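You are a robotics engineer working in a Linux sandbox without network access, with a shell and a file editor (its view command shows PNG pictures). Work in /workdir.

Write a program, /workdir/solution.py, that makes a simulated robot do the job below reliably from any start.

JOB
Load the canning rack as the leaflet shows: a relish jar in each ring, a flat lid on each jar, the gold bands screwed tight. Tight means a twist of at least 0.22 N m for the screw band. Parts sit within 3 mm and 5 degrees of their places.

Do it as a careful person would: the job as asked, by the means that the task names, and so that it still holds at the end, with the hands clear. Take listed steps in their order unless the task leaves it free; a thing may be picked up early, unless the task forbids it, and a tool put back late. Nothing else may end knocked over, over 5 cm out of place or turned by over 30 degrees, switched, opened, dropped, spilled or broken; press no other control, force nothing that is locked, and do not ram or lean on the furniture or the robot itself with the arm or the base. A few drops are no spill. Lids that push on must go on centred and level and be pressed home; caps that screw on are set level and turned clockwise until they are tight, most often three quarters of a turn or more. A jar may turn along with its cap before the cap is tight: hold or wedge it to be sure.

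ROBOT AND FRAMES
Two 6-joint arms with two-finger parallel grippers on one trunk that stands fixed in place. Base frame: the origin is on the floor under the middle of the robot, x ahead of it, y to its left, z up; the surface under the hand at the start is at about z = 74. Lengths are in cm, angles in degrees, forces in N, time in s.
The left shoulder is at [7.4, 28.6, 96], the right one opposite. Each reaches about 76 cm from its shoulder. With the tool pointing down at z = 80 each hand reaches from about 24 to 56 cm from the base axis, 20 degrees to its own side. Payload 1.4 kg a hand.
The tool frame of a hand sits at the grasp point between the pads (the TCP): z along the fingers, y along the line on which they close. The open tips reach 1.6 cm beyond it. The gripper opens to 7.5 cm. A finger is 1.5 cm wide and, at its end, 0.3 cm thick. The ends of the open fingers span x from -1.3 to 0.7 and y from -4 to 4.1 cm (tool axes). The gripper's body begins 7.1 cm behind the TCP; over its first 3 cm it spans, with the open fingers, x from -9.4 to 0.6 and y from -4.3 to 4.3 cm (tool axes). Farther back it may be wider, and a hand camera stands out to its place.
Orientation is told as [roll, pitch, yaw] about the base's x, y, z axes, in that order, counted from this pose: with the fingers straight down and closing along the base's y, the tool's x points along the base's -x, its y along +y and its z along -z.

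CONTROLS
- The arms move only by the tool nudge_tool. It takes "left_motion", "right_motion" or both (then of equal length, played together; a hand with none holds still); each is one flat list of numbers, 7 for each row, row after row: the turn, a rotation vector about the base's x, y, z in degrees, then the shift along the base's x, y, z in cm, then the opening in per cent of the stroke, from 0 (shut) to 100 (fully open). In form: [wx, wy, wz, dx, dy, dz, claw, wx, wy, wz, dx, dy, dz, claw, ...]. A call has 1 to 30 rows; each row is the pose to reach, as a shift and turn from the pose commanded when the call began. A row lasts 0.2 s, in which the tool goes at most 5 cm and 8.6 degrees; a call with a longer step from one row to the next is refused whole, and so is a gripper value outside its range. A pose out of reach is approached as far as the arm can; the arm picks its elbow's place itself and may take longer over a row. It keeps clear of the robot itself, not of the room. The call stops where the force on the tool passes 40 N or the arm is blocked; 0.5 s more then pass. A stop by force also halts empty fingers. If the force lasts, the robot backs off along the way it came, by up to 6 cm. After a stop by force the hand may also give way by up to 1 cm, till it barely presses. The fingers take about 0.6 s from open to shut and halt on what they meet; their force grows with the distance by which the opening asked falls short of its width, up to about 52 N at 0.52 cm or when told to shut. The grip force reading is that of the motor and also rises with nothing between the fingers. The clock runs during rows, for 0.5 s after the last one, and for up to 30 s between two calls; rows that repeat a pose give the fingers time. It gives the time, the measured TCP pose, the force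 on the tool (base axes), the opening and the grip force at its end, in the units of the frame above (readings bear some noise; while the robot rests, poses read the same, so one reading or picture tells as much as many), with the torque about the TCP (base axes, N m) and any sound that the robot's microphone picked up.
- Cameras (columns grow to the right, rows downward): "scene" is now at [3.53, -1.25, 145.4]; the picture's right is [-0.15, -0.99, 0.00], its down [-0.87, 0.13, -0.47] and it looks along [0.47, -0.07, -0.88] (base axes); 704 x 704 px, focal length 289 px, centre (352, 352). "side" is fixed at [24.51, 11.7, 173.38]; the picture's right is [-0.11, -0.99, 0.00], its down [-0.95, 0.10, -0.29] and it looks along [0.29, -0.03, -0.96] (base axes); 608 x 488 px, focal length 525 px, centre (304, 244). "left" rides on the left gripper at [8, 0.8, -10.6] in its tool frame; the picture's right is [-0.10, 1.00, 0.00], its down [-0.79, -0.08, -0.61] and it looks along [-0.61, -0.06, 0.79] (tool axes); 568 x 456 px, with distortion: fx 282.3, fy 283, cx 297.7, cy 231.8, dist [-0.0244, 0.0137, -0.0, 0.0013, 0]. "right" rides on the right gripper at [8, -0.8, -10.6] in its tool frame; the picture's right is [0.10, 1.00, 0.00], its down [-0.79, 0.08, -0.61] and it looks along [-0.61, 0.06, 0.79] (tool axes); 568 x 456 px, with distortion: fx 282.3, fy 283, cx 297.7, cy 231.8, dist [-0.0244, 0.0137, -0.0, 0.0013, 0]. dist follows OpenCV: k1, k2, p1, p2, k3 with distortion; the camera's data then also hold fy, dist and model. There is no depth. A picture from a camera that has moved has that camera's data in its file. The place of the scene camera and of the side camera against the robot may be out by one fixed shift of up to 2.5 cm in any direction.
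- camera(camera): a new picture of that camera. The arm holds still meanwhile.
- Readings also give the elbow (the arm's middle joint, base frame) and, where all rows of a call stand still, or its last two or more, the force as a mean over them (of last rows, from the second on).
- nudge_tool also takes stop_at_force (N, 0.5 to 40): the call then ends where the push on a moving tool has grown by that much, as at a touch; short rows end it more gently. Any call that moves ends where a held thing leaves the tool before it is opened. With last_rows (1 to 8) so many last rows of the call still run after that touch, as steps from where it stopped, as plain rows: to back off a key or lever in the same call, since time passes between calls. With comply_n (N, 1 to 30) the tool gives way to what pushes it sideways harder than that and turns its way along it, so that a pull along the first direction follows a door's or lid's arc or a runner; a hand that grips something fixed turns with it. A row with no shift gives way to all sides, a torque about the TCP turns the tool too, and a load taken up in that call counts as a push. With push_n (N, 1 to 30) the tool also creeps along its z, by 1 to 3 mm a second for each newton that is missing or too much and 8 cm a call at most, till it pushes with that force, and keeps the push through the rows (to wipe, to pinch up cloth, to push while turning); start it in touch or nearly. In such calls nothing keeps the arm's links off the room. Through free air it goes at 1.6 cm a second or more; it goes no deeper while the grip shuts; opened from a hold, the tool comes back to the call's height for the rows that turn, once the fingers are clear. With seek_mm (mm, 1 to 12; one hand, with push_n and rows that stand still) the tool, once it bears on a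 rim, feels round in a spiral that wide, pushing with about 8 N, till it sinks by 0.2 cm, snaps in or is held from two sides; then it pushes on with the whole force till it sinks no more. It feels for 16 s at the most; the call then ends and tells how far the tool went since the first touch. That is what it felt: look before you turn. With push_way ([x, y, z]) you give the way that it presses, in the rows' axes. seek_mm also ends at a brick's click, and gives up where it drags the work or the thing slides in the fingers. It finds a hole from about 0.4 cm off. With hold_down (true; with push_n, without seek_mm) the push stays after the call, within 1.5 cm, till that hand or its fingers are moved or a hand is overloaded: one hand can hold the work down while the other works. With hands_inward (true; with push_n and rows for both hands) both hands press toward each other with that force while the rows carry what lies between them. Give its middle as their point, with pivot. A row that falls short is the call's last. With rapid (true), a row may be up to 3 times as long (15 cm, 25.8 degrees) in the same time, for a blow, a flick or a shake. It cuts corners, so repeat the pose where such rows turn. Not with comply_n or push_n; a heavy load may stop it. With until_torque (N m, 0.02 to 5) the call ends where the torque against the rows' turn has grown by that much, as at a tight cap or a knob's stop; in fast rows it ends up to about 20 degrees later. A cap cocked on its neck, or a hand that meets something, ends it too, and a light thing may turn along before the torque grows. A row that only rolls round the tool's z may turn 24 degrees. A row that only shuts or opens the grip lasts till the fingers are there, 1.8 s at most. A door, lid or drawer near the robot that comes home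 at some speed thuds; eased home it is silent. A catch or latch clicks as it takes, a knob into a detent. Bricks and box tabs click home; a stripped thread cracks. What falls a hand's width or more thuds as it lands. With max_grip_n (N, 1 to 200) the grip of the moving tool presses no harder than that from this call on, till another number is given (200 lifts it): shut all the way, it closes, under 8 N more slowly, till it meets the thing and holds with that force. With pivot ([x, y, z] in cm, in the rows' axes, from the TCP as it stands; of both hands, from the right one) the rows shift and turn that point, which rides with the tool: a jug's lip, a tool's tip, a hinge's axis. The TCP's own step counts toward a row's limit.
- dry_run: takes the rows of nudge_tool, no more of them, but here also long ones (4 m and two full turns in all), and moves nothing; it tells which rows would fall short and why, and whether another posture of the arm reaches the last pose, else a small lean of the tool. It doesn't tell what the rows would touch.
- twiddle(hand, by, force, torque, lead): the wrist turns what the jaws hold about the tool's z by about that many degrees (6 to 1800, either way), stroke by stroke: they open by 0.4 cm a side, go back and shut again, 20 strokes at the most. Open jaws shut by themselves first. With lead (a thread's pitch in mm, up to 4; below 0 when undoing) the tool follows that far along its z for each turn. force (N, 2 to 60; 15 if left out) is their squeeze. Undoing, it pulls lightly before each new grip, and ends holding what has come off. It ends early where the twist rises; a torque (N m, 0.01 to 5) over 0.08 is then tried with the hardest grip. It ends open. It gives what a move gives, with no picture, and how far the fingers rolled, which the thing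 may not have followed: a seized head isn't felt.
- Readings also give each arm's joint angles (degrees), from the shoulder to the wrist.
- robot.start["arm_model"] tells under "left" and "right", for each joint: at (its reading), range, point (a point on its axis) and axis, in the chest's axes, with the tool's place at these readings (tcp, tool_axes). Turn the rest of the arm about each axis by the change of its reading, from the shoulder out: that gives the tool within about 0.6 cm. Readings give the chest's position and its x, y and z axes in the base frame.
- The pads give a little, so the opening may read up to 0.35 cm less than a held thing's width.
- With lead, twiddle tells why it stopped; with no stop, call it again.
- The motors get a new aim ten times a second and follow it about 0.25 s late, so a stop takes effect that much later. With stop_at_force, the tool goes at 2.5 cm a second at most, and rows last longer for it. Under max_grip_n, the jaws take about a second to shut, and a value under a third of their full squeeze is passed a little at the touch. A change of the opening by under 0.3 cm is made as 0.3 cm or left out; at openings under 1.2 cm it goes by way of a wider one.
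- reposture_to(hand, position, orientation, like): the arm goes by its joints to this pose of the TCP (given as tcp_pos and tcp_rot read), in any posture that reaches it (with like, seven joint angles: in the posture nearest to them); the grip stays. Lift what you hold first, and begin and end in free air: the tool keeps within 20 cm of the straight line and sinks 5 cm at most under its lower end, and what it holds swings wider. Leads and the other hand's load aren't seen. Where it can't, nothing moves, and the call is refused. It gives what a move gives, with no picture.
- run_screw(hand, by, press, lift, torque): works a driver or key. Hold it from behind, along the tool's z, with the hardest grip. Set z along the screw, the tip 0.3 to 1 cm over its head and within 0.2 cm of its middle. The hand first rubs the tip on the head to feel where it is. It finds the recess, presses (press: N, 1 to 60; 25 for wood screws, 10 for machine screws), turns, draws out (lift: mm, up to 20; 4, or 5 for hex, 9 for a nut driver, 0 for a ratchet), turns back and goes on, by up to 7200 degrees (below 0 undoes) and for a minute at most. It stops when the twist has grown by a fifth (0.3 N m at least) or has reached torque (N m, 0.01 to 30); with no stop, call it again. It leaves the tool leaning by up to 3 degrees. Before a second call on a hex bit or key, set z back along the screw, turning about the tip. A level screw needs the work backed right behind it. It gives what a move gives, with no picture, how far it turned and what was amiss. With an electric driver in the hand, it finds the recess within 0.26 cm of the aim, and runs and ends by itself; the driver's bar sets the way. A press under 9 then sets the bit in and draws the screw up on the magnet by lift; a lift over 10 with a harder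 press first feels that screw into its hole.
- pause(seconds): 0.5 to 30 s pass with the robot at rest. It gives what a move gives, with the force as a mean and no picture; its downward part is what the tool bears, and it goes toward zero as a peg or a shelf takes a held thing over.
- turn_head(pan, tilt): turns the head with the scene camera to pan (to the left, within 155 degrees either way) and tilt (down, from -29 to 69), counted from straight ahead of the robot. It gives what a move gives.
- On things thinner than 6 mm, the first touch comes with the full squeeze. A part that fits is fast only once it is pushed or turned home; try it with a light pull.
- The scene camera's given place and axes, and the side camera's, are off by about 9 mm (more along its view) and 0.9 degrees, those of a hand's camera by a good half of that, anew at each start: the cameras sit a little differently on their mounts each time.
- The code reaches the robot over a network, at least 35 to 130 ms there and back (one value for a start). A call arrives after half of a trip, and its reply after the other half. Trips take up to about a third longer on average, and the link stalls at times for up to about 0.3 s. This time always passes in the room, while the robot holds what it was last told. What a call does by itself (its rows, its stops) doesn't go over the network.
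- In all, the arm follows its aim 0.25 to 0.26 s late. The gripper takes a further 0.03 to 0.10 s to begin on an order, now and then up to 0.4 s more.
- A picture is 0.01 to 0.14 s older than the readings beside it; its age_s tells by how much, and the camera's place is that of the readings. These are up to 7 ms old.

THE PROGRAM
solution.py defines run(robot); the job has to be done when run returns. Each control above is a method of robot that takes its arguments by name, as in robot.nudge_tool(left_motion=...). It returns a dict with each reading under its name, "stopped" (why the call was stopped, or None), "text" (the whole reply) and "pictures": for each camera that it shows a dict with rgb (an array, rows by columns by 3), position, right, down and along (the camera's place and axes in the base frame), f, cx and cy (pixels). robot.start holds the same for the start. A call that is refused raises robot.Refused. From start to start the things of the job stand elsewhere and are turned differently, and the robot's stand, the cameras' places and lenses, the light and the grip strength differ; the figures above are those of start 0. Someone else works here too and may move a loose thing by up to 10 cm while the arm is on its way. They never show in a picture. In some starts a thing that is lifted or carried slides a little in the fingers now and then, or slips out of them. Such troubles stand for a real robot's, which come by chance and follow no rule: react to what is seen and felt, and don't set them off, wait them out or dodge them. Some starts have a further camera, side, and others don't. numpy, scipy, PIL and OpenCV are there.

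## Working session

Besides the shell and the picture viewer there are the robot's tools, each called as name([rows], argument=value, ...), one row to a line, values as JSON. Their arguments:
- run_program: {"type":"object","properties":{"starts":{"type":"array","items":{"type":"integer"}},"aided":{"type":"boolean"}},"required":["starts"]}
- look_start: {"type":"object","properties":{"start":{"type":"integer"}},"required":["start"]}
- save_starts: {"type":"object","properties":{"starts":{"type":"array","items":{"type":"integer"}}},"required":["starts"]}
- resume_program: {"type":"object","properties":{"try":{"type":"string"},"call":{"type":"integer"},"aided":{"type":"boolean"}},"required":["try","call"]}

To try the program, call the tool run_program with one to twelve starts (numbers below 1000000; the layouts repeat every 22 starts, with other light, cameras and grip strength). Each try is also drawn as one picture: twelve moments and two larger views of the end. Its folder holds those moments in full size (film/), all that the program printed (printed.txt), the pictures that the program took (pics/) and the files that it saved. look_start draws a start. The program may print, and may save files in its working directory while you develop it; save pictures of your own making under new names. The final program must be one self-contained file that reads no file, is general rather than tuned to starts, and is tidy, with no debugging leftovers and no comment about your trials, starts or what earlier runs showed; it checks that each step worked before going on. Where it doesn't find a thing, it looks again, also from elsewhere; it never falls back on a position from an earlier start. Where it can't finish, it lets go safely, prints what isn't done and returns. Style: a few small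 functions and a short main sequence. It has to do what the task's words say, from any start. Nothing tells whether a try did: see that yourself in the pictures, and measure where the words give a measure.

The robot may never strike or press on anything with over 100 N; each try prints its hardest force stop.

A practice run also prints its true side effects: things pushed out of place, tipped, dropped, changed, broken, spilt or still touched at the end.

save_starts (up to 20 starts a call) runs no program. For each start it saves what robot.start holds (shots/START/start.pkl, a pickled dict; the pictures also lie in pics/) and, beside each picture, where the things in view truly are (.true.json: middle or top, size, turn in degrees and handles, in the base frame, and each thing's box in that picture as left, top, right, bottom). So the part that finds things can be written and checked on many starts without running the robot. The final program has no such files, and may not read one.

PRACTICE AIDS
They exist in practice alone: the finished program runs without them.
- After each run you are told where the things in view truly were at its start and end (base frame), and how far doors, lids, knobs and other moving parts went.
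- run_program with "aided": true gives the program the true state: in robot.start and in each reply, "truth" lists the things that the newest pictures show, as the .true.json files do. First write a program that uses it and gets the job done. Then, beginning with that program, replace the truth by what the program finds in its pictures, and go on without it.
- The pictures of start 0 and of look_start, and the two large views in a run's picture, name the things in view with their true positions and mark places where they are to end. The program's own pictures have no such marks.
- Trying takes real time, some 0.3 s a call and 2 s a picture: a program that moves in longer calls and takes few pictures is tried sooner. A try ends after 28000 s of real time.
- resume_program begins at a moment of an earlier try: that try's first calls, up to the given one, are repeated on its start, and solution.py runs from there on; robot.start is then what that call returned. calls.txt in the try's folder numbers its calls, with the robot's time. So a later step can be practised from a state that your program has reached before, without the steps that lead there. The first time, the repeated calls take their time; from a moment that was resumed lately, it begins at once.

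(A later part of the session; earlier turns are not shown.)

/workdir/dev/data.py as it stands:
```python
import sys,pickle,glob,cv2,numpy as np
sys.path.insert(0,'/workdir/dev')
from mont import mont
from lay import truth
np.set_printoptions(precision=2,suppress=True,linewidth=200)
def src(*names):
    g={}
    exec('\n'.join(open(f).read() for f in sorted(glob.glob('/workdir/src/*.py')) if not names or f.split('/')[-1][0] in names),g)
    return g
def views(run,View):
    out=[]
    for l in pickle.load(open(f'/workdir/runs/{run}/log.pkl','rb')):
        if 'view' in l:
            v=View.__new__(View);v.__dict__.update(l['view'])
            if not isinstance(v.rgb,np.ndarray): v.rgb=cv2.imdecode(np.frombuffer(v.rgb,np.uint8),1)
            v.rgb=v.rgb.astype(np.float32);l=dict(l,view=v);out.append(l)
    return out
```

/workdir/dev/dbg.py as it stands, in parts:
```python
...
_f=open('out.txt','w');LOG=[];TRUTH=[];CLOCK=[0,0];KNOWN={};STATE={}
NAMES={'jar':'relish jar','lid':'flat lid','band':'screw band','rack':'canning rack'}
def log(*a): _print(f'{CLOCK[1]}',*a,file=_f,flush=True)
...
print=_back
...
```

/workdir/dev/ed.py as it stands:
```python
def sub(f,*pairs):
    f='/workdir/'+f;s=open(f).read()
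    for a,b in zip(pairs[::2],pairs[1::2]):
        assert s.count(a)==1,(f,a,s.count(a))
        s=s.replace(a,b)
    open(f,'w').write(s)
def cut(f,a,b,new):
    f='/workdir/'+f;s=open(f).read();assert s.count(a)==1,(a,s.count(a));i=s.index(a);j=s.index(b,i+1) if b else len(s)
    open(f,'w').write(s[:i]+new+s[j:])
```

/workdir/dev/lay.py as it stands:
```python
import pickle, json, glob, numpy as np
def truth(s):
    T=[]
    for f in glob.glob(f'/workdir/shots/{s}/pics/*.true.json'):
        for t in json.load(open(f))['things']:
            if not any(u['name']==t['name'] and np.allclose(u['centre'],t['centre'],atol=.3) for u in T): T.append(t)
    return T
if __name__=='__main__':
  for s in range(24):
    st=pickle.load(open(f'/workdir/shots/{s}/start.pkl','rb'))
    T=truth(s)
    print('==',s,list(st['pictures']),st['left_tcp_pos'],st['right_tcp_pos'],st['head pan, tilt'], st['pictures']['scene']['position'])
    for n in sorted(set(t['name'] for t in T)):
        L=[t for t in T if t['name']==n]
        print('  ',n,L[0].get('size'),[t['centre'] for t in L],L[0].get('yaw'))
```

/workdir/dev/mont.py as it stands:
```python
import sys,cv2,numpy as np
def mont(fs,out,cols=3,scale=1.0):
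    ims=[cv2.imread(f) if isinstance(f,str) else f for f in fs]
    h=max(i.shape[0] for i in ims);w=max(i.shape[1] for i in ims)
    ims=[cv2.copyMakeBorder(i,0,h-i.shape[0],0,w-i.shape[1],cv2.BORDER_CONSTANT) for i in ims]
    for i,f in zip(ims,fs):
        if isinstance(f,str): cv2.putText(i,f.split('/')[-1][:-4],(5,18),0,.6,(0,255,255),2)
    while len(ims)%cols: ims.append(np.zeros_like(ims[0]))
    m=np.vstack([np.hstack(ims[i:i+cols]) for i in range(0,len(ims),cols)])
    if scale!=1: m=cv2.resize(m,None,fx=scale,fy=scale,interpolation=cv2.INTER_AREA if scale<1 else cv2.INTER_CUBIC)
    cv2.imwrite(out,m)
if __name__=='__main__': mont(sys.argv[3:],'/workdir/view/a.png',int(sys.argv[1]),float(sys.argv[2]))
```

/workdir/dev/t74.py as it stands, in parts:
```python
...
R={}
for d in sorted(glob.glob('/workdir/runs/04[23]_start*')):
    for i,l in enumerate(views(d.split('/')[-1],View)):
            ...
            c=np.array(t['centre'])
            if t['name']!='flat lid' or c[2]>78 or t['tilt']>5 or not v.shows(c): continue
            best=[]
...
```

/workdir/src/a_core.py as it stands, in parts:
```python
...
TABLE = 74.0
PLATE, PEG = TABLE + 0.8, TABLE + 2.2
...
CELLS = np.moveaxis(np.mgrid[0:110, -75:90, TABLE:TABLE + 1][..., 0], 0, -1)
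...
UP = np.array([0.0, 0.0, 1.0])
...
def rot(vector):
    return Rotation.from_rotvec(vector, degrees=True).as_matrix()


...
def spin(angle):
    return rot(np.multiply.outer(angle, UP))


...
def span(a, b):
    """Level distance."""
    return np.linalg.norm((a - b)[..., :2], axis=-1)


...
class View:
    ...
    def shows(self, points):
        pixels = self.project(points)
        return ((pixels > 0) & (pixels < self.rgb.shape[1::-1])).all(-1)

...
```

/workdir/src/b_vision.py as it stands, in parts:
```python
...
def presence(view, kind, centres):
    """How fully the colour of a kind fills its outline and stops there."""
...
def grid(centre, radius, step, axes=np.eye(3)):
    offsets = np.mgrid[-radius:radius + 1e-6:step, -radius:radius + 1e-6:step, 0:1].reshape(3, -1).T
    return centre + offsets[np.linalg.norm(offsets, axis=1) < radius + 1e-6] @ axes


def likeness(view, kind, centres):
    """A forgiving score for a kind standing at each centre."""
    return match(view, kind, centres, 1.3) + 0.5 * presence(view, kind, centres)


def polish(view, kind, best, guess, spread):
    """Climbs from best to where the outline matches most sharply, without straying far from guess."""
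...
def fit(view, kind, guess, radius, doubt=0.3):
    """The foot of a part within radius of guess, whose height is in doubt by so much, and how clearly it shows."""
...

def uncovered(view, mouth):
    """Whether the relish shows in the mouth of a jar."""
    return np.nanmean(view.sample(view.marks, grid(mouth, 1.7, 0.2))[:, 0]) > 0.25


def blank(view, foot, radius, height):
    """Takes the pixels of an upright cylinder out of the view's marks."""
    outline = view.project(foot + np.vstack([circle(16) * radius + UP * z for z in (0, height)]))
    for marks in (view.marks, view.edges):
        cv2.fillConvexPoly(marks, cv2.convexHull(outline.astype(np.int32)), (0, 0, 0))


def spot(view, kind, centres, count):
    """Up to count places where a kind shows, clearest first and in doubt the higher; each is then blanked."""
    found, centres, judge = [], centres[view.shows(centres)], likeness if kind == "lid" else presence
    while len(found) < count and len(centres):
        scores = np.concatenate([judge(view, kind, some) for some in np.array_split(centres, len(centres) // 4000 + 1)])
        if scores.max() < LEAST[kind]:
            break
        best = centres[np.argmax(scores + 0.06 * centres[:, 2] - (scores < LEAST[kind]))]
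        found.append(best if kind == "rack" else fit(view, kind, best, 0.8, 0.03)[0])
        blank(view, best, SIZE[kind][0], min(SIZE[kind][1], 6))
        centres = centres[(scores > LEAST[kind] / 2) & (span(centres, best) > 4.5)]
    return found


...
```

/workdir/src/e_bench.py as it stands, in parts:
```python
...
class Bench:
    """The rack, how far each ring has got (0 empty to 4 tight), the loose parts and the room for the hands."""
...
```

```bash
cd /workdir; cat dev/mock.py; cat dev/resume.py dev/x3.py; cat dev/sum.sh
```

```text
"""Offline run of the whole program against a kinematic stand-in: mock.py [-v] [-f SEED] STARTS"""
from data import *
import time,traceback,types,faulthandler,os
if os.environ.get("HANG"): faulthandler.dump_traceback_later(int(os.environ["HANG"]),exit=True)
import sim
G=src();globals().update(G)
NAMES=sim.NAMES
args=sys.argv[1:];V='-v' in args;FAULT='-f' in args
class Refused(Exception): pass
class World:
    Refused=Refused
    def __init__(w,s):
        w.start=pickle.load(open(f'/workdir/shots/{s%22}/start.pkl','rb'));w.t=0;w.calls=0;w.rng=np.random.default_rng(s)
        sim.Bench=Bench;sim.View=View;sim.Arm=Arm
        arms,b=sim.setup(s%22);w.parts=[dict(kind=k,foot=f.copy(),ring=None,turn=0,hand=None) for k in KINDS for f in b.loose[k]]
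        while sum(p['kind']=='jar' for p in w.parts)<4: w.parts.append(dict(kind='jar',foot=np.array([42.,62,74]),ring=None,turn=0,hand=None))
        w.pegs=list(b.pegs);b.loose={k:[] for k in KINDS};b.pegs=[];w.bench=b;w.true=copy.copy(b);w.true.held=[0]*4
        w.pose={a.name:a.read for a in arms};w.width={n:7.5 for n in SIDE};w.hold={n:None for n in SIDE};w.tw={n:0 for n in SIDE};w.events=[];w.bumps={}
    def foot(w,p): return p['foot'] if p['ring'] is None else w.true.ring(p['ring'])+UP*SEAT[p['kind']]
    def reply(w,stopped=None,text=''):
        r=dict(stopped=stopped,text=text,time_s=w.t)
        for n,(p,a) in w.pose.items(): r.update({n+'_tcp_pos':list(p),n+'_tcp_rot':Rotation.from_matrix(a@DOWN).as_euler('xyz',degrees=True),n+'_grip_width':w.width[n],n+'_moment':[0,0,w.tw[n]],n+'_wrist_force':[0,0,0]})
        return r
    def drop(w,n):
        p=w.hold[n][0];w.hold[n]=None
        if p=='rack' or p['ring'] is not None: return
        p['hand']=None
        for i in range(4):
            if span(p['foot'],w.true.ring(i))<.6 and w.true.held[i]==KINDS.index(p['kind']): p['ring']=i;w.true.held[i]+=1;return
        if span(p['foot'],w.true.centre)<14: p['foot']=w.true.centre+(p['foot']-w.true.centre)*15/span(p['foot'],w.true.centre)
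        p['foot']=p['foot']*[1,1,0]+UP*TABLE
    def bump(w,n,p,a,claw):
        b=w.true;b.loose={k:[q['foot'] for q in w.parts if q['kind']==k and q['ring'] is None and not q['hand']] for k in KINDS};b.pegs=w.pegs
        near=min([w.foot(q) for q in w.parts if not q['hand']],key=lambda f:span(f,p))
        c=b.clearance(p[None],a,max(w.width[n]/.075,5),near if span(near,p)<6 else None)[0]
        if c<-.1 and w.width[n]>3.5:
            k=[f.name for f in traceback.extract_stack()];k='/'.join(x for x in k[k.index('work')+1:-4]) if 'work' in k else 'x';w.bumps[k]=round(min(c,w.bumps.get(k,0)),1)
    def nudge_tool(w,max_grip_n=None,**k):
        (n,rows),=k.items();n=n.split('_')[0];rows=np.reshape(rows,(-1,7));P,A=w.pose[n];w.calls+=1;w.t+=.7
        assert len(rows)<=30 and np.isfinite(rows).all()
        if not(0<=rows[:,6].min() and rows[:,6].max()<=100): raise Refused('claw')
        for row in rows:
            p,a=P+row[3:6],rot(row[:3])@A;p0,a0=w.pose[n];w.t+=.2
            if np.linalg.norm(p-p0)>5 or np.linalg.norm(rotvec(a@a0.T))>8.6: raise Refused(f'step {p-p0} {rotvec(a@a0.T)}')
            j,slack=inverse(SIDE[n],p,a)
            if slack<-.3 or (abs(j[2:])>LIMITS+12).any(): return w.reply(None,f'out of reach {j} {slack}')
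            w.pose[n]=p,a;w.bump(n,p,a,row[6]);w.tw[n]=0
            if w.hold[n]:
                q,rel,h=w.hold[n]
                if q=='rack': w.true.centre=(p+a@rel)*[1,1,0]+UP*PLATE;w.true.yaw+=wrap(heading_of(a)-heading_of(a0))
                elif q['ring'] is None:
                    q['foot']=p+a@rel
                    if FAULT and w.rng.random()<.0015: w.events.append('slip '+q['kind']);w.drop(n);w.width[n]=0;return w.reply('slipped')
                if q!='rack' and q['kind']=='band' and (q['ring'] is not None or q['foot'][2]<PLATE+7.4 and span(q['foot'],w.true.centre)<8):
                    q['turn']-=wrap(heading_of(a)-heading_of(a0));w.tw[n]=.5*(q['turn']>452 and wrap(heading_of(a)-h)<-5)
            if row[6]==0 and w.width[n]>0 and not w.hold[n]:
                pad=p+a@[0,0,1.1];w.width[n]=0
                for q in sorted(w.parts,key=lambda q:'band lid jar'.index(q['kind'])):
                    f=w.foot(q)
                    if span(f,pad)<1.6 and -.6<pad[2]-f[2]<SIZE[q['kind']][1]+.6:
                        w.hold[n]=q,(f-p)@a,heading_of(a);q['hand']=n if q['ring'] is None else None
                        w.width[n]={'jar':5.3 if pad[2]-f[2]>6.5 else 5.8,'lid':5.05,'band':5.7}[q['kind']];break
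                else:
                    if min(span(w.true.handle(e),p) for e in(0,180))<1.5: w.hold[n]='rack',(w.true.centre-p)@a,0;w.width[n]=.3
            elif row[6]>0:
                w.width[n]=row[6]*.075
                if w.hold[n]: w.drop(n)
        if FAULT and w.rng.random()<.01:
            free=[q for q in w.parts if q['ring'] is None and not q['hand'] and q['kind']!='lid']
            if free:
                q=min(free,key=lambda q:span(q['foot'],w.pose[n][0]));f=q['foot']+spin(w.rng.uniform(0,360))@[6,0,0]
                if span(f,w.true.centre)>15 and all(span(f,o['foot'])>8 for o in w.parts if o is not q) and w.true.table[int(f[0]),int(f[1])+75]>4: q['foot']=f;w.events.append('moved '+q['kind'])
        return w.reply()
def picture(p,a,size,f):
    return View(dict(rgb=np.zeros((*size,1)),position=p,right=a[:,0],down=a[:,1],along=a[:,2],f=f,cx=size[1]/2,cy=size[0]/2))
def install(w):
    def look(arm):
        v=picture(UP,np.eye(3),(456,568),282);v.read=w.pose[arm.name];return arm.locate(v)
    def feet(v,kind): return [w.foot(q) for q in w.parts if q['kind']==kind.replace('body','jar').replace('closed','jar') and v.shows(w.foot(q)+UP*SIZE[q['kind']][1]/2)]
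    def fit(v,kind,guess,radius,doubt=.3):
        F=[f for f in feet(v,kind) if span(f,guess)<radius+.3 and abs(f[2]-guess[2])<1]
        return (F[0]+w.rng.normal(0,.02,3),.6) if F else (guess,.05)
    def spot(v,kind,cells,count):
        return [f+w.rng.normal(0,.1,3)*[1,1,0] for f in feet(v,kind) if len(cells) and np.linalg.norm(cells-f,axis=1).min()<.7 and span(f,w.true.centre)>9][:count]
    def prepare(head,arms):
        for arm in arms: arm.move(PARK*[1,arm.side,1],aim(0,10),speed=18)
        w.bench.home=w.bench.centre,w.bench.yaw;return w.bench
    def sight_rack(v,c,yaw):
        if v.shows(grid(w.true.centre,10,1.4)).sum()<25: return None
        R=spin(yaw+wrap(w.true.yaw-yaw,90));return (v.point-w.true.centre)@R,R.T@v.axes
    Arm.look=look;Arm.lead=lambda s,p,a:(setattr(s,'aimed',(p,a)),(p,a))[1];Head.look=lambda s:picture(np.array([3.5,0,145]),np.array([[0,-1,0],[-.87,0,-.5],[.5,0,-.87]]).T,(704,704),200)
    def say(*a):
        tb=sys.exc_info()[2];w.events.append(' '.join(map(str,a))+(' @'+'/'.join(f.name for f in traceback.extract_tb(tb)[2:]) if tb else ''))
    G.update(uncovered=lambda v,m:not any(q['kind']=='lid' and span(w.foot(q),m)<2 for q in w.parts),wind_up=lambda a:w.tw[a.name]*6,lag=lambda a:-.7 if a.press>0 else max(0,TABLE-w.hold[a.name][0]['foot'][2]) if w.hold[a.name] else 0,fit=fit,spot=spot,prepare=prepare,sight_rack=sight_rack,blank=lambda *a:0,print=say,likeness=lambda v,k,c:np.array([fit(v,k,c.mean(0),.8)[1]]))
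    for n in('way_to_slide','free_spot'):
        def g(*a,n=n):
            r=globals()[n](*a);w.events.append('relay' if n=='free_spot' else f'slide{r[0].arm.name[0]}{r[0].pitch}({span(r[2][0].centre,r[2][-1].centre):.0f},{r[2][-1].yaw-r[2][0].yaw:.0f})');return r
        G[n]=g
if __name__=='__main__':
  for s in [int(a) for a in args if a.isdigit()]:
    t0=time.time();w=World(s);install(w)
    try: G['run'](w)
    except Exception: traceback.print_exc(limit=-4)
    ev=[k+f' x{n}'*(n>1) for k,n in [(k,len(list(g))) for k,g in itertools.groupby(w.events)]]
    print(s,'OK' if w.bench.held==[4]*4 and w.true.held==[3]*4 else 'FAIL',w.bench.held,w.true.held,f'{w.t:.0f}s {w.calls} calls cpu {time.time()-t0:.0f} home {span(w.true.centre,sim.setup(s%22)[1].centre):.0f}',' | '.join(ev),w.bumps,flush=True)
# usage: resume.py RUN:CALL [RUN:CALL ...] [extra.py ...]
import sys,pickle,base64,zlib,subprocess
S=[]
for a in sys.argv[1:]:
    if ':' in a:
        run,call=a.split(':');s=pickle.load(open(f'/workdir/runs/{run}/states.pkl','rb'));print(list(s));S.append((int(call),pickle.loads(s[int(call)])))
open('/tmp/res.py','w').write(f"""
import base64,zlib
def prepare(head,arms):
    S=pickle.loads(zlib.decompress(base64.b64decode({base64.b64encode(zlib.compress(pickle.dumps(S)))!r})))
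    call,(head.error,A,B)=min(S,key=lambda s:sum(np.linalg.norm(a.read[0]-d['read'][0]) for a,d in zip(arms,s[1][1])))
    for a,d in zip(arms,A): a.__dict__.update(d)
    b=Bench.__new__(Bench);b.__dict__.update(B);CLOCK[1]=call;STATE.update(bench=b,head=head,arms=arms,call=call)
    if 'experiment' in globals(): experiment(head,arms,b)
    return b
"""+''.join(open(f).read() for f in sys.argv[1:] if ':' not in f))
subprocess.run('sh /workdir/dev/build.sh /tmp/res.py',shell=True)

def experiment(head,arms,b):
    b.failures=[];orig=Arm.send
    def send(a,poses,**k):
        if STATE.get('fine') and len(poses)>12 and a.press>4:
            for i in range(0,len(poses),4):
                orig(a,poses[i:i+4],**k);j,s=inverse(a.side,*a.sent)
                log('      cmd',a.sent[0],j.round(0),round(float(s),1),'read',a.read[0],np.array(a.reply[a.name+'_joint angles']),a.width,a.reply[a.name+'_wrist_force'])
        else:
            orig(a,poses,**k)
            if a.press>4:
                j,s=inverse(a.side,*a.sent);log('      CMD',a.sent[0],j.round(0),round(float(s),1),'read',a.read[0],np.array(a.reply[a.name+'_joint angles']),a.width,a.reply[a.name+'_wrist_force'],[l for l in a.reply['text'].split('\n') if 'allow' in l])
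                if len(poses)>12:
                    keep(a.look(),'x');STATE['strokes']=STATE.get('strokes',0)+1;STATE['fine']=STATE['strokes']==2
        if STATE.get('fine') and len(poses)>12 and a.press>4 and STATE.get('once'): STATE['fine']=False
        if STATE.get('fine') and a.press==0: STATE['once']=True
    Arm.send=send
    load_next(head,arms,b)
    arm=arms[0];look_down(arm,b,np.array([49.29,-11.21,74]),-4);log(stack(1))
    raise SystemError('done')
# sum.sh RUNPREFIX : troubles and errors of each start
for d in /workdir/runs/$1_start*; do echo "== ${d##*/} $(grep ' real ' $d/out.txt)"; grep -a "^[0-9]* TROUBLE\|^[0-9]*    !!\|^[A-Za-z]*Error" $d/out.txt | grep -v "too much\|stops so far" | sed "s/'//g;s/work, //;s/load_next, //" | cut -c1-${2:-170}; done
```

```bash
cd /workdir/dev; python3 ov.py full 030_start47 0 1 2 3 4 5 11 15; python3 - <<E
from data import *
globals().update(src())
L=views('030_start47',View)
for i,l in enumerate(L[:25]):
    T=[t for t in l['truth'] if t['name']=='relish jar' and t['tilt']>20]
    print(i,l['tag'],l.get('arm'),l['view'].point,T[:1])
E
```

```text
0 scene None [  3.95  -0.01 145.68] [{'name': 'relish jar', 'centre': [21.5, 41.7, 77.8], 'size': [5.9, 5.9, 7.8], 'yaw': -102.0, 'tilt': 74, 'foot_top_z': [73.3, 82.3]}]
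1 learn_arms left [29.54 29.4  95.99] [{'name': 'relish jar', 'centre': [21.5, 41.7, 77.8], 'size': [5.9, 5.9, 7.8], 'yaw': -102.0, 'tilt': 74, 'foot_top_z': [73.3, 82.3]}]
2 learn_arms left [ 24.23  37.83 100.07] [{'name': 'relish jar', 'centre': [21.5, 41.7, 77.8], 'size': [5.9, 5.9, 7.8], 'yaw': -102.0, 'tilt': 74, 'foot_top_z': [73.3, 82.3]}]
3 learn_arms left [14.37 33.61 92.24] [{'name': 'relish jar', 'centre': [21.5, 41.7, 77.8], 'size': [5.9, 5.9, 7.8], 'yaw': -102.0, 'tilt': 74, 'foot_top_z': [73.3, 82.3]}]
4 learn_arms left [22.17 47.62 96.25] [{'name': 'relish jar', 'centre': [21.5, 41.7, 77.8], 'size': [5.9, 5.9, 7.8], 'yaw': -102.0, 'tilt': 74, 'foot_top_z': [73.3, 82.3]}]
5 learn_arms left [16.5  54.95 90.04] [{'name': 'relish jar', 'centre': [21.5, 41.7, 77.8], 'size': [5.9, 5.9, 7.8], 'yaw': -102.0, 'tilt': 74, 'foot_top_z': [73.3, 82.3]}]
6 learn_arms right [11.36 13.44 95.74] [{'name': 'relish jar', 'centre': [21.5, 41.7, 77.8], 'size': [5.9, 5.9, 7.8], 'yaw': -102.0, 'tilt': 74, 'foot_top_z': [73.3, 82.3]}]
7 learn_arms right [16.81  4.   99.05] [{'name': 'relish jar', 'centre': [21.5, 41.7, 77.8], 'size': [5.9, 5.9, 7.8], 'yaw': -102.0, 'tilt': 74, 'foot_top_z': [73.3, 82.3]}]
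8 learn_arms right [31.02 10.26 91.59] [{'name': 'relish jar', 'centre': [21.5, 41.7, 77.8], 'size': [5.9, 5.9, 7.8], 'yaw': -102.0, 'tilt': 74, 'foot_top_z': [73.3, 82.3]}]
9 learn_arms right [30.47  8.33 94.87] [{'name': 'relish jar', 'centre': [21.5, 41.7, 77.8], 'size': [5.9, 5.9, 7.8], 'yaw': -102.0, 'tilt': 74, 'foot_top_z': [73.3, 82.3]}]
10 learn_arms right [36.05 11.53 89.71] [{'name': 'relish jar', 'centre': [21.5, 41.7, 77.8], 'size': [5.9, 5.9, 7.8], 'yaw': -102.0, 'tilt': 74, 'foot_top_z': [73.3, 82.3]}]
11 scene None [  3.36   0.34 145.68] [{'name': 'relish jar', 'centre': [21.5, 41.7, 77.8], 'size': [5.9, 5.9, 7.8], 'yaw': -102.0, 'tilt': 74, 'foot_top_z': [73.3, 82.3]}]
12 scene None [  3.36   0.34 145.68] [{'name': 'relish jar', 'centre': [21.5, 41.7, 77.8], 'size': [5.9, 5.9, 7.8], 'yaw': -102.0, 'tilt': 74, 'foot_top_z': [73.3, 82.3]}]
13 scene None [  3.36   0.34 145.68] [{'name': 'relish jar', 'centre': [21.5, 41.7, 77.8], 'size': [5.9, 5.9, 7.8], 'yaw': -102.0, 'tilt': 74, 'foot_top_z': [73.3, 82.3]}]
14 scene None [  3.36   0.34 145.68] [{'name': 'relish jar', 'centre': [21.5, 41.7, 77.8], 'size': [5.9, 5.9, 7.8], 'yaw': -102.0, 'tilt': 74, 'foot_top_z': [73.3, 82.3]}]
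15 find_again left [21.18 48.29 93.17] [{'name': 'relish jar', 'centre': [21.5, 41.7, 77.8], 'size': [5.9, 5.9, 7.8], 'yaw': -102.0, 'tilt': 74, 'foot_top_z': [73.3, 82.3]}]
16 pick_up left [21.39 51.   91.94] [{'name': 'relish jar', 'centre': [21.5, 41.7, 77.8], 'size': [5.9, 5.9, 7.8], 'yaw': -102.0, 'tilt': 74, 'foot_top_z': [73.3, 82.3]}]
17 bring_over left [17.17 34.18 93.42] [{'name': 'relish jar', 'centre': [21.4, 41.7, 77.7], 'size': [5.9, 5.9, 7.8], 'yaw': -103.0, 'tilt': 75, 'foot_top_z': [73.3, 82.2]}]
18 find_again left [21.43 28.07 93.15] [{'name': 'relish jar', 'centre': [21.4, 41.7, 77.7], 'size': [5.9, 5.9, 7.8], 'yaw': -103.0, 'tilt': 75, 'foot_top_z': [73.3, 82.2]}]
19 view_rack left [ 20.29  36.41 100.83] [{'name': 'relish jar', 'centre': [21.4, 41.7, 77.7], 'size': [5.9, 5.9, 7.8], 'yaw': -103.0, 'tilt': 75, 'foot_top_z': [73.3, 82.2]}]
20 scene None [  3.36   0.34 145.68] [{'name': 'relish jar', 'centre': [21.4, 41.7, 77.7], 'size': [5.9, 5.9, 7.8], 'yaw': -103.0, 'tilt': 75, 'foot_top_z': [73.3, 82.2]}]
21 scene None [  3.36   0.34 145.68] [{'name': 'relish jar', 'centre': [21.4, 41.7, 77.7], 'size': [5.9, 5.9, 7.8], 'yaw': -103.0, 'tilt': 75, 'foot_top_z': [73.3, 82.2]}]
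22 scene None [  3.36   0.34 145.68] [{'name': 'relish jar', 'centre': [21.4, 41.7, 77.7], 'size': [5.9, 5.9, 7.8], 'yaw': -103.0, 'tilt': 75, 'foot_top_z': [73.3, 82.2]}]
23 find_again left [21.3  28.87 93.18] [{'name': 'relish jar', 'centre': [21.4, 41.7, 77.7], 'size': [5.9, 5.9, 7.8], 'yaw': -103.0, 'tilt': 75, 'foot_top_z': [73.3, 82.2]}]
24 view_rack left [ 20.35  36.55 101.18] [{'name': 'relish jar', 'centre': [21.4, 41.7, 77.7], 'size': [5.9, 5.9, 7.8], 'yaw': -103.0, 'tilt': 75, 'foot_top_z': [73.3, 82.2]}]
```

View /workdir/view/a.png

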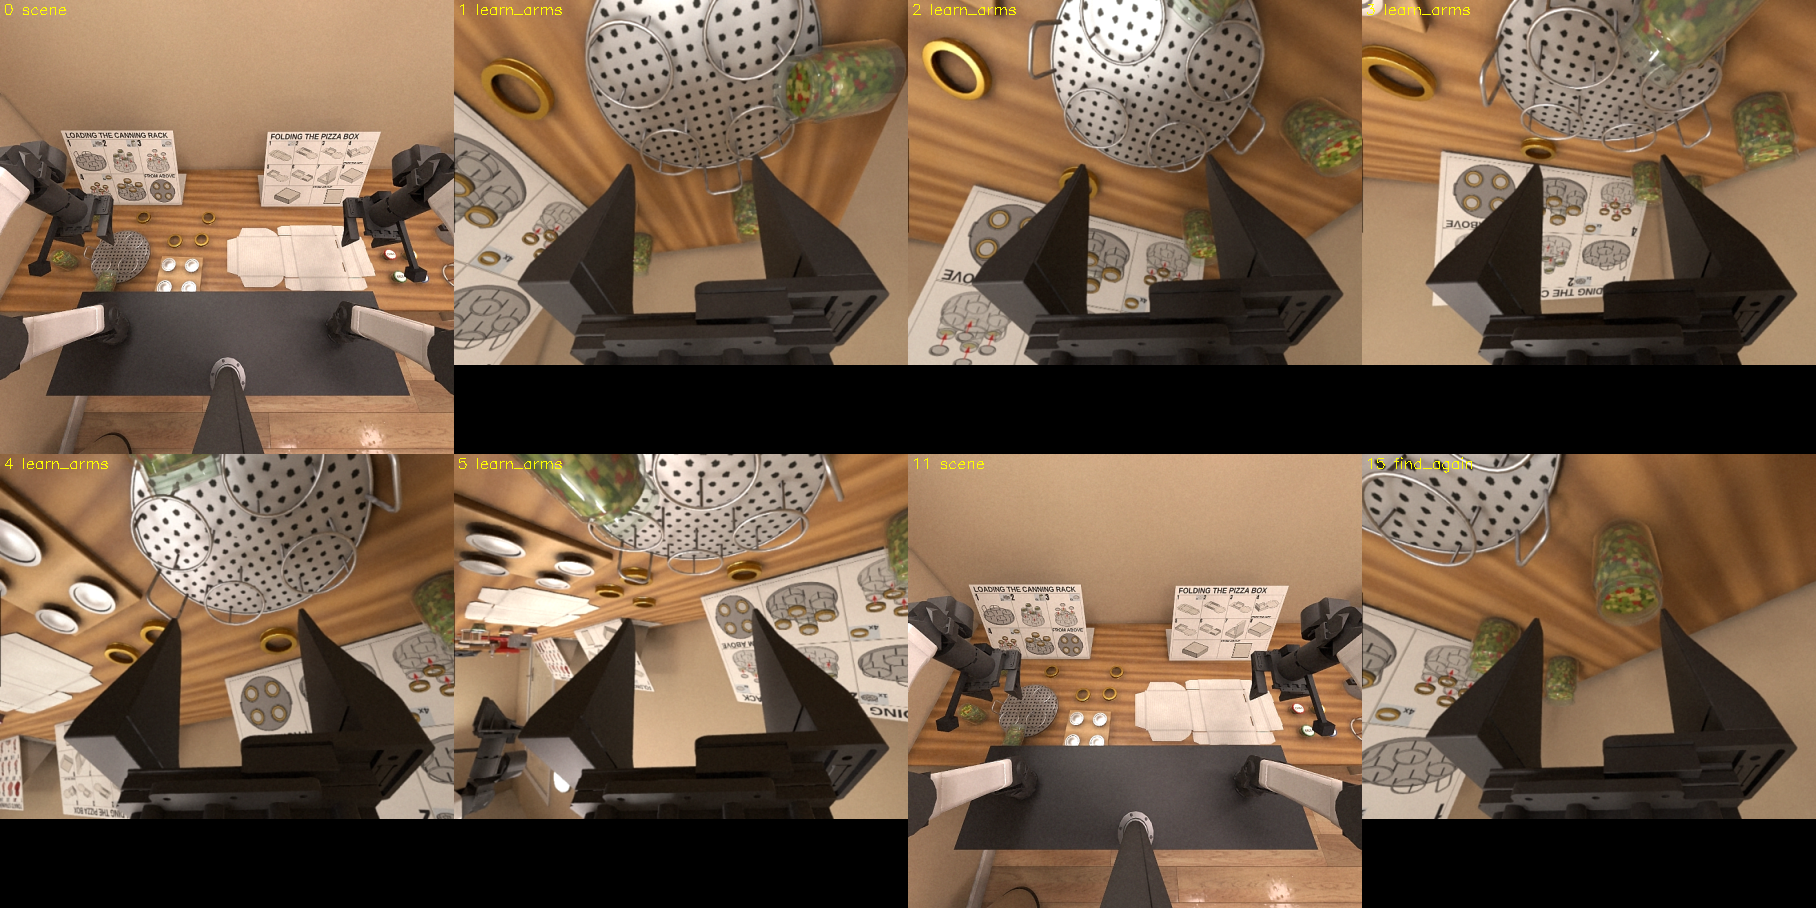

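```bash
cd /workdir/dev; cat > t75.py <<'E'
from data import *
import time
globals().update(src())
L=views('030_start47',View)
c=np.array([21.5,41.7,77.8])
def fallen(view,near,radius,kind,step=.4,da=15):
    view.marks,view.edges
    out=[]
    for heading,tilt in itertools.product(range(0,360,da),(75,90)):
        frame=spin(heading)@rot([0,tilt,0])
        lying=copy.copy(view);lying.point,lying.axes=view.point@frame,frame.T@view.axes
        mids=grid(near*[1,1,0]+UP*(TABLE+2.95*np.sin(np.radians(tilt))+3.9*np.cos(np.radians(tilt))),radius,step)
        s=likeness(lying,kind,mids@frame-UP*3.9)
        out.append((s.max(),heading,tilt,mids[np.argmax(s)],lying,frame))
    out.sort(key=lambda o:-o[0]);res=[]
    for o in out[:6]:
        g=o[3]@o[5]-UP*3.9
        f,s=polish(o[4],kind,g,g,[1,1,1]);res.append((round(s,2),round(o[0],2),o[1],o[2],o[5]@(f+UP*3.9)))
    return sorted(res,key=lambda r:-r[0])
for i in (0,11,12,13,14):
    v=L[i]['view'];cells=grid(c*[1,1,0]+UP*TABLE,8,.45);p=presence(v,'jar',cells);print(i,'scene presence',p.max(),cells[np.argmax(p)])
for i in (1,3,5,6,7,18,19,23,24):
    v=L[i]['view']
    cells=grid(c*[1,1,0]+UP*TABLE,8,.3);p=presence(v,'jar',cells);b=cells[np.argmax(p)]
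    print(i,v.shows(c),'presence %.2f'%p.max(),b,'upright',fit(v,'jar',b,.8,.03))
    for kind in('jar','body'):
        t0=time.time();r=fallen(v,c+[1,1,0],3,kind);print('   ',kind,r[:3],round(time.time()-t0,1))
E
python3 t75.py; python3 ov.py full 030_start47 6 7 18 19 23 24 9 10
```

```text
0 scene presence 0.3321579 [20.7 40.  74. ]
11 scene presence 0.36033735 [20.25 40.45 74.  ]
12 scene presence 0.31512648 [20.25 40.45 74.  ]
13 scene presence 0.35738853 [20.25 40.45 74.  ]
14 scene presence 0.3443066 [20.25 40.45 74.  ]
1 True presence 0.40 [22.2 41.8 74. ] upright (array([21.68, 41.2 , 74.  ]), np.float64(0.08249331423553416))
    jar [(np.float64(0.39), np.float64(0.65), 345, 75, array([21.36, 42.61, 78.23])), (np.float64(0.27), np.float64(0.55), 345, 90, array([21.06, 43.57, 76.57])), (np.float64(0.27), np.float64(0.52), 330, 75, array([21.36, 42.73, 78.07]))] 1.0
    body [(np.float64(0.43), np.float64(0.7), 345, 75, array([20.8 , 43.16, 77.52])), (np.float64(0.34), np.float64(0.64), 345, 90, array([20.71, 43.32, 77.12])), (np.float64(0.31), np.float64(0.61), 0, 90, array([20.73, 43.54, 77.09]))] 0.8
3 False presence 0.35 [21.9 42.4 74. ] upright (array([21.17, 42.15, 74.  ]), np.float64(0.057079462837753725))
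    jar [(np.float64(0.14), np.float64(0.22), 195, 75, array([22.37, 42.59, 77.88])), (np.float64(0.12), np.float64(0.2), 180, 75, array([23.26, 43.15, 77.61])), (np.float64(0.12), np.float64(0.18), 300, 90, array([23.49, 43.16, 76.5 ]))] 1.0
    body [(np.float64(0.21), np.float64(0.37), 195, 75, array([21.28, 42.8 , 77.86])), (np.float64(0.18), np.float64(0.35), 180, 90, array([21.47, 43.58, 76.99])), (np.float64(0.17), np.float64(0.29), 180, 75, array([23.35, 43.  , 77.47]))] 0.9
5 True presence 0.30 [20.7 44.5 74. ] upright (array([21.16, 44.12, 74.  ]), np.float64(0.06559241757809932))
    jar [(np.float64(0.23), np.float64(0.28), 135, 75, array([23.06, 42.46, 78.19])), (np.float64(0.19), np.float64(0.23), 150, 75, array([23.49, 41.9 , 77.88])), (np.float64(0.16), np.float64(0.25), 135, 90, array([22.23, 41.8 , 76.78]))] 1.1
    body [(np.float64(0.31), np.float64(0.32), 330, 90, array([24.72, 40.88, 77.18])), (np.float64(0.3), np.float64(0.38), 315, 90, array([23.97, 40.24, 76.87])), (np.float64(0.22), np.float64(0.47), 120, 75, array([21.25, 43.2 , 77.74]))] 1.1
6 True presence 0.23 [21.6 37.9 74. ] upright (array([22.01, 38.12, 74.  ]), np.float64(0.08254892832539446))
    jar [(np.float64(0.23), np.float64(0.27), 210, 75, array([23.3 , 40.89, 77.53])), (np.float64(0.18), np.float64(0.24), 195, 75, array([23.1 , 41.26, 77.56])), (np.float64(0.17), np.float64(0.28), 225, 75, array([22.7 , 40.72, 77.83]))] 1.5
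    body [(np.float64(0.32), np.float64(0.31), 195, 75, array([22.99, 41.22, 77.61])), (np.float64(0.31), np.float64(0.34), 210, 75, array([22.81, 40.6 , 77.7 ])), (np.float64(0.25), np.float64(0.36), 15, 90, array([24.88, 41.9 , 77.01]))] 1.0
7 True presence 0.36 [20.4 38.2 74. ] upright (array([20.27, 39.1 , 74.  ]), np.float64(0.11924882801810877))
    jar [(np.float64(0.24), np.float64(0.45), 180, 90, array([20.37, 41.61, 76.89])), (np.float64(0.22), np.float64(0.39), 240, 75, array([20.88, 40.59, 77.6 ])), (np.float64(0.2), np.float64(0.41), 195, 90, array([20.46, 41.55, 76.93]))] 1.3
    body [(np.float64(0.31), np.float64(0.47), 240, 75, array([21.23, 40.14, 77.78])), (np.float64(0.27), np.float64(0.42), 195, 90, array([20.3 , 41.26, 76.99])), (np.float64(0.27), np.float64(0.41), 225, 75, array([21.66, 40.27, 77.74]))] 1.1
18 True presence 0.55 [28.2 37.6 74. ] upright (array([27.66, 37.07, 74.  ]), np.float64(0.4097855798452259))
    jar [(np.float64(0.41), np.float64(0.53), 345, 75, array([21.02, 41.81, 77.76])), (np.float64(0.29), np.float64(0.43), 0, 90, array([19.98, 42.02, 77.38])), (np.float64(0.29), np.float64(0.41), 330, 75, array([20.92, 41.72, 77.53]))] 1.1
    body [(np.float64(0.54), np.float64(0.68), 345, 75, array([20.98, 42.  , 77.48])), (np.float64(0.32), np.float64(0.58), 0, 90, array([20.97, 42.25, 77.14])), (np.float64(0.31), np.float64(0.57), 330, 75, array([21.02, 41.45, 77.77]))] 1.2
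19 False presence 0.39 [27.6 36.7 74. ] upright (array([27.35, 36.48, 73.99]), np.float64(0.42200865839207435))
    jar [(np.float64(0.2), np.float64(0.14), 120, 75, array([25.19, 43.71, 78.17])), (np.float64(0.18), np.float64(0.14), 285, 90, array([25.32, 42.21, 76.61])), (np.float64(0.17), np.float64(0.21), 300, 90, array([23.08, 40.54, 77.05]))] 1.4
    body [(np.float64(0.14), np.float64(0.18), 330, 75, array([24.33, 40.31, 77.79])), (np.float64(0.14), np.float64(0.17), 330, 90, array([24.22, 40.58, 76.85])), (np.float64(0.14), np.float64(0.16), 300, 90, array([23.06, 40.51, 76.88]))] 1.1
23 True presence 0.49 [27.6 37.  74. ] upright (array([27.65, 37.07, 74.01]), np.float64(0.390395092905442))
    jar [(np.float64(0.45), np.float64(0.53), 345, 75, array([20.99, 41.82, 77.76])), (np.float64(0.27), np.float64(0.42), 0, 90, array([20.06, 42.3 , 77.31])), (np.float64(0.27), np.float64(0.39), 0, 75, array([21.08, 41.28, 78.22]))] 1.3
    body [(np.float64(0.52), np.float64(0.69), 345, 75, array([20.96, 41.98, 77.53])), (np.float64(0.32), np.float64(0.56), 330, 75, array([20.93, 41.49, 77.62])), (np.float64(0.29), np.float64(0.59), 0, 90, array([20.68, 42.11, 77.3 ]))] 1.2
24 False presence 0.40 [27.6 36.7 74. ] upright (array([27.03, 36.65, 73.98]), np.float64(0.42657596066638226))
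    jar [(np.float64(0.18), np.float64(0.14), 285, 90, array([25.05, 42.1 , 76.86])), (np.float64(0.17), np.float64(0.22), 315, 90, array([24.07, 40.15, 76.53])), (np.float64(0.16), np.float64(0.2), 300, 90, array([23.19, 40.56, 77.07]))] 1.2
    body [(np.float64(0.22), np.float64(0.15), 225, 75, array([24.81, 44.43, 77.83])), (np.float64(0.15), np.float64(0.17), 330, 90, array([24.34, 40.65, 76.65])), (np.float64(0.13), np.float64(0.17), 315, 75, array([23.53, 40.43, 77.83]))] 1.2
```

```bash
cd /workdir/dev; cat > t76.py <<'E'
from data import *
import time
globals().update(src())
R={}
for d in sorted(glob.glob('/workdir/runs/04[23]_start*')):
    for i,l in enumerate(views(d.split('/')[-1],View)):
        if l['tag'] not in('scene','find_again','survey'): continue
        for f in l['fits']:
            if f[3]!=.03: continue
            k=f[0];name={'jar':'relish jar','lid':'flat lid','band':'screw band'}[k]
            T=[span(np.array(t['centre']),f[4]) for t in l['truth'] if t['name']==name]
            R.setdefault((k,l['tag']=='scene',bool(T and min(T)<3.5)),[]).append((f[5],d[-7:],i))
for k in sorted(R):
    a=np.array([x[0] for x in R[k]]);print(k,len(a),np.percentile(a,[0,1,5,25,50,75,100]),[(round(x[0],2),)+x[1:] for x in sorted(R[k])[:4]])
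E
python3 t76.py
```

```text
('band', False, True) 218 [0.33 0.35 0.41 0.75 0.8  0.85 0.99] [(np.float64(0.33), 'start50', 60), (np.float64(0.35), 'start50', 77), (np.float64(0.35), 'start50', 67), (np.float64(0.36), 'start50', 84)]
('band', True, True) 261 [0.34 0.37 0.54 0.69 0.73 0.78 0.84] [(np.float64(0.34), 'start58', 125), (np.float64(0.35), 'start65', 13), (np.float64(0.36), 'start58', 108), (np.float64(0.37), 'start58', 91)]
('jar', False, True) 111 [0.23 0.28 0.3  0.43 0.5  0.55 0.65] [(np.float64(0.23), 'start56', 20), (np.float64(0.28), 'start64', 22), (np.float64(0.28), 'start83', 22), (np.float64(0.28), 'start71', 16)]
('jar', True, False) 1 [0.44 0.44 0.44 0.44 0.44 0.44 0.44] [(np.float64(0.44), 'start58', 12)]
('jar', True, True) 70 [0.29 0.29 0.32 0.37 0.41 0.44 0.55] [(np.float64(0.29), 'start65', 13), (np.float64(0.29), 'start59', 12), (np.float64(0.31), 'start65', 14), (np.float64(0.32), 'start65', 12)]
('lid', False, False) 4 [0.64 0.65 0.65 0.67 0.68 0.69 0.7 ] [(np.float64(0.64), 'start59', 29), (np.float64(0.67), 'start73', 39), (np.float64(0.68), 'start66', 34), (np.float64(0.7), 'start73', 56)]
('lid', False, True) 140 [0.38 0.41 0.48 0.78 0.86 0.94 1.02] [(np.float64(0.38), 'start56', 37), (np.float64(0.4), 'start63', 25), (np.float64(0.43), 'start72', 40), (np.float64(0.43), 'start85', 29)]
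('lid', True, True) 126 [0.47 0.57 0.63 0.65 0.68 0.7  0.8 ] [(np.float64(0.47), 'start72', 52), (np.float64(0.55), 'start83', 12), (np.float64(0.61), 'start65', 12), (np.float64(0.61), 'start50', 12)]
```

```bash
cd /workdir/dev; cp -r ../src src044; python3 - <<'E'
from ed import *
sub('src/b_vision.py','''        found.append(best if kind == "rack" else fit(view, kind, best, 0.8, 0.03)[0])
''','''        foot, score = (best, 1) if kind == "rack" else fit(view, kind, best, 0.8, 0.03)
        if score > 0.18:
            found.append(foot)
''',
'''def uncovered(view, mouth):''','''def fit_fallen(view, near):
    """How clearly a jar shows lying on the table about near, with its foot, the heading of its mouth and its tilt."""
    point, axes, found = view.point, view.axes, []
    for heading, tilt in itertools.product(range(0, 360, 15), (75, 90)):
        frame = spin(heading) @ rot([0, tilt, 0])
        view.point, view.axes = point @ frame, frame.T @ axes
        feet = grid(near + UP * (abs(frame[2]) @ [2.95, 0, 3.9]), 4, 0.4) @ frame - UP * 3.9
        best = feet[np.argmax(likeness(view, "body", feet))]
        foot, score = polish(view, "body", best, best, 0.7)
        found.append((score, frame @ foot, heading, tilt))
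    view.point, view.axes = point, axes
    return max(found, key=lambda fallen: fallen[0])


def uncovered(view, mouth):''')
E
cat > t77.py <<'E'
from data import *
import time
globals().update(src())
L=views('030_start47',View)
for i in (1,18,23):
    for off in ([0,0,0],[-1.3,-1.3,0],[2,2,0]):
        t0=time.time();print(i,fit_fallen(L[i]['view'],np.array([21.5,41.7,74])+off),round(time.time()-t0,1))
n=0
for d in sorted(glob.glob('/workdir/runs/043_start*')):
    o=[]
    for i,l in enumerate(views(d.split('/')[-1],View)):
        v=l['view']
        if l['tag']=='find_again':
            for f in l['fits']:
                if f[0]=='jar' and len(o)<4: o.append(round(float(fit_fallen(v,f[4])[0]),2))
        if l['tag']=='scene' and i in(12,13):
            b=Bench(v,[np.array(t['centre']) for t in l['truth'] if 'rack' in t['name']][0]*[1,1,0]+UP*PLATE)
            for t in l['truth']:
                if t['name']=='relish jar': blank(v,np.array(t['centre'])-UP*3.9,3.5,8.5)
            cells=CELLS[b.table>-5];p=presence(v,'jar',cells);print('  left over',p.max().round(2),cells[np.argmax(p)])
    print(d[-7:],o)
for i in (11,12,13,14):
    v=L[i]['view'];b=Bench(v,np.array([32.4,41,PLATE]))
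    for t in L[i]['truth']:
        if t['name']=='relish jar' and t['tilt']<20: blank(v,np.array(t['centre'])-UP*3.9,3.5,8.5)
    cells=CELLS[b.table>-5];p=presence(v,'jar',cells);print('  left over',p.max().round(2),cells[np.argmax(p)],b.table[20,115])
E
python3 t77.py
```

```text
1 (np.float64(0.42792277304596144), array([17.18, 44.11, 76.53]), 345, 75) 3.4
1 (np.float64(0.42798321975724063), array([17.18, 44.11, 76.54]), 345, 75) 3.4
1 (np.float64(0.42792277304596144), array([17.18, 44.11, 76.53]), 345, 75) 3.4
18 (np.float64(0.535943468804805), array([17.34, 42.96, 76.48]), 345, 75) 3.5
18 (np.float64(0.5349445661957778), array([17.34, 42.96, 76.48]), 345, 75) 3.2
18 (np.float64(0.535943468804805), array([17.34, 42.96, 76.48]), 345, 75) 3.4
23 (np.float64(0.5151697489152295), array([17.33, 42.94, 76.53]), 345, 75) 3.3
23 (np.float64(0.5143629974202487), array([17.33, 42.94, 76.53]), 345, 75) 3.0
23 (np.float64(0.5151697489152295), array([17.33, 42.94, 76.53]), 345, 75) 3.1
  left over 0.54 [ 32. -26.  74.]
start66 [0.37, 0.3, 0.3, 0.32]
  left over 0.59 [31.  3. 74.]
start71 [0.37, 0.26, 0.39, 0.28]
  left over 0.48 [ 28. -29.  74.]
start72 [0.33, 0.29, 0.24, 0.29]
  left over 0.58 [44.  1. 74.]
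  left over 0.56 [44.  1. 74.]
start73 [0.36, 0.35, 0.34, 0.29]
  left over 0.45 [ 39. -14.  74.]
start76 [0.31, 0.27, 0.37, 0.31]
  left over 0.42 [ 46. -10.  74.]
start80 [0.36, 0.34, 0.32, 0.33]
  left over 0.4 [ 32. -20.  74.]
start83 [0.33, 0.25, 0.32, 0.32]
  left over 0.39 [ 40. -24.  74.]
start85 [0.33, 0.37, 0.29, 0.37]
  left over 0.55 [37. 10. 74.] 4.0
  left over 0.58 [37. 10. 74.] 4.0
  left over 0.48 [37. 10. 74.] 1.0
  left over 0.55 [37. 10. 74.] 4.0
```

```bash
cd /workdir/dev; cat > t78.py <<'E'
from data import *
import time
globals().update(src())
def left(l,b,cells):
    v=l['view']
    for t in l['truth']:
        c=np.array(t['centre'])
        if t['name']=='relish jar' and t['tilt']<20: blank(v,c-UP*3.9,3.5,8.5)
        if t['name']=='screw band': blank(v,c-UP*.7,3.5,1.4)
    cells=cells[v.shows(cells)&(span(cells,b.centre)>11)];p=presence(v,'jar',cells);c=cells[np.argmax(p)]
    return f'{p.max():.2f}/{fit(v,"jar",c,.8,.03)[1]:.2f}({c[0]:.0f},{c[1]:.0f})'
for d in sorted(glob.glob('/workdir/runs/04[23]_start*'))+['/030_start47']:
    o=[];L=views(d.split('/')[-1],View);b=None
    for i,l in enumerate(L):
        v=l['view']
        if l['tag']=='scene' and 10<i<16:
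            b=Bench(v,[np.array(t['centre']) for t in l['truth'] if 'rack' in t['name']][0]*[1,1,0]+UP*PLATE)
            o.append('S'+left(l,b,CELLS[b.table>-8]))
        if l['tag']=='find_again' and b and len(o)<5: o.append(left(l,b,CELLS[b.table>-8]))
    print(d[-7:],*o)
E
python3 t78.py
```

```text
start44 S0.10/0.09(69,21) S0.12/0.10(69,21) 0.06/0.04(67,15) 0.09/0.06(65,-14) 0.05/0.02(72,9)
start50 S0.21/0.08(63,20) S0.19/0.04(63,20) 0.18/0.06(63,19) 0.24/0.02(75,15) 0.19/0.05(71,13)
start56 S0.16/0.05(40,-10) S0.13/0.15(39,-10) 0.08/0.05(81,19) 0.09/0.05(80,20) 0.07/0.06(47,24)
start58 S0.12/0.03(26,-62) S0.12/0.00(60,-75) 0.05/0.02(50,19) 0.15/0.04(66,0) 0.18/0.03(44,-68)
start59 S0.12/0.37(28,-16) S0.12/0.11(30,-9) 0.09/0.13(63,-50) 0.09/0.06(60,-26) 0.05/0.22(74,9)
start63 S0.15/0.15(39,-37) S0.16/0.14(39,-37) 0.23/0.02(78,19) 0.28/0.11(66,9) 0.28/0.05(66,9)
start64 S0.10/0.38(26,2) S0.12/-0.09(46,-46) 0.08/0.07(49,25) 0.08/0.11(65,33) 0.08/0.09(76,-7)
start65 S0.09/0.25(27,6) S0.09/0.15(31,-15) S0.13/0.03(24,-75) S0.12/0.08(42,-20) 0.06/0.09(65,59)
start66 S0.12/0.42(24,-12) S0.12/0.42(24,-12) 0.07/0.07(59,14) 0.11/0.04(65,-14) 0.09/0.05(84,1)
start71 S0.19/0.03(32,-43) S0.19/0.03(32,-43) 0.21/0.08(44,16) 0.19/0.02(63,33) 0.19/-0.04(66,35)
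start72 S0.12/0.38(24,-9) S0.13/0.16(21,-29) 0.20/0.15(79,14) 0.26/0.00(79,14) 0.21/0.10(71,0)
start73 S0.27/0.16(43,11) S0.28/0.16(43,11) S0.27/0.17(25,44) S0.28/0.15(43,11) 0.35/-0.03(35,68)
start76 S0.13/0.16(24,-66) S0.14/0.15(24,-66) 0.06/0.13(76,0) 0.04/0.02(65,22) 0.07/0.06(57,18)
start80 S0.09/0.16(17,48) S0.12/0.01(25,-65) 0.10/0.13(90,-25) 0.11/0.04(65,2) 0.07/-0.01(61,15)
start83 S0.15/0.21(18,-10) S0.16/0.18(18,-10) 0.08/0.01(79,5) 0.08/0.03(69,-2) 0.09/0.06(89,22)
start85 S0.12/0.21(21,-29) S0.11/0.21(21,-29) 0.22/0.15(68,8) 0.20/0.00(78,19) 0.25/0.21(71,17)
start47 S0.29/0.06(20,40) S0.29/0.06(20,40) S0.28/0.04(20,40) S0.29/0.03(20,40) 0.06/0.07(28,53)
```

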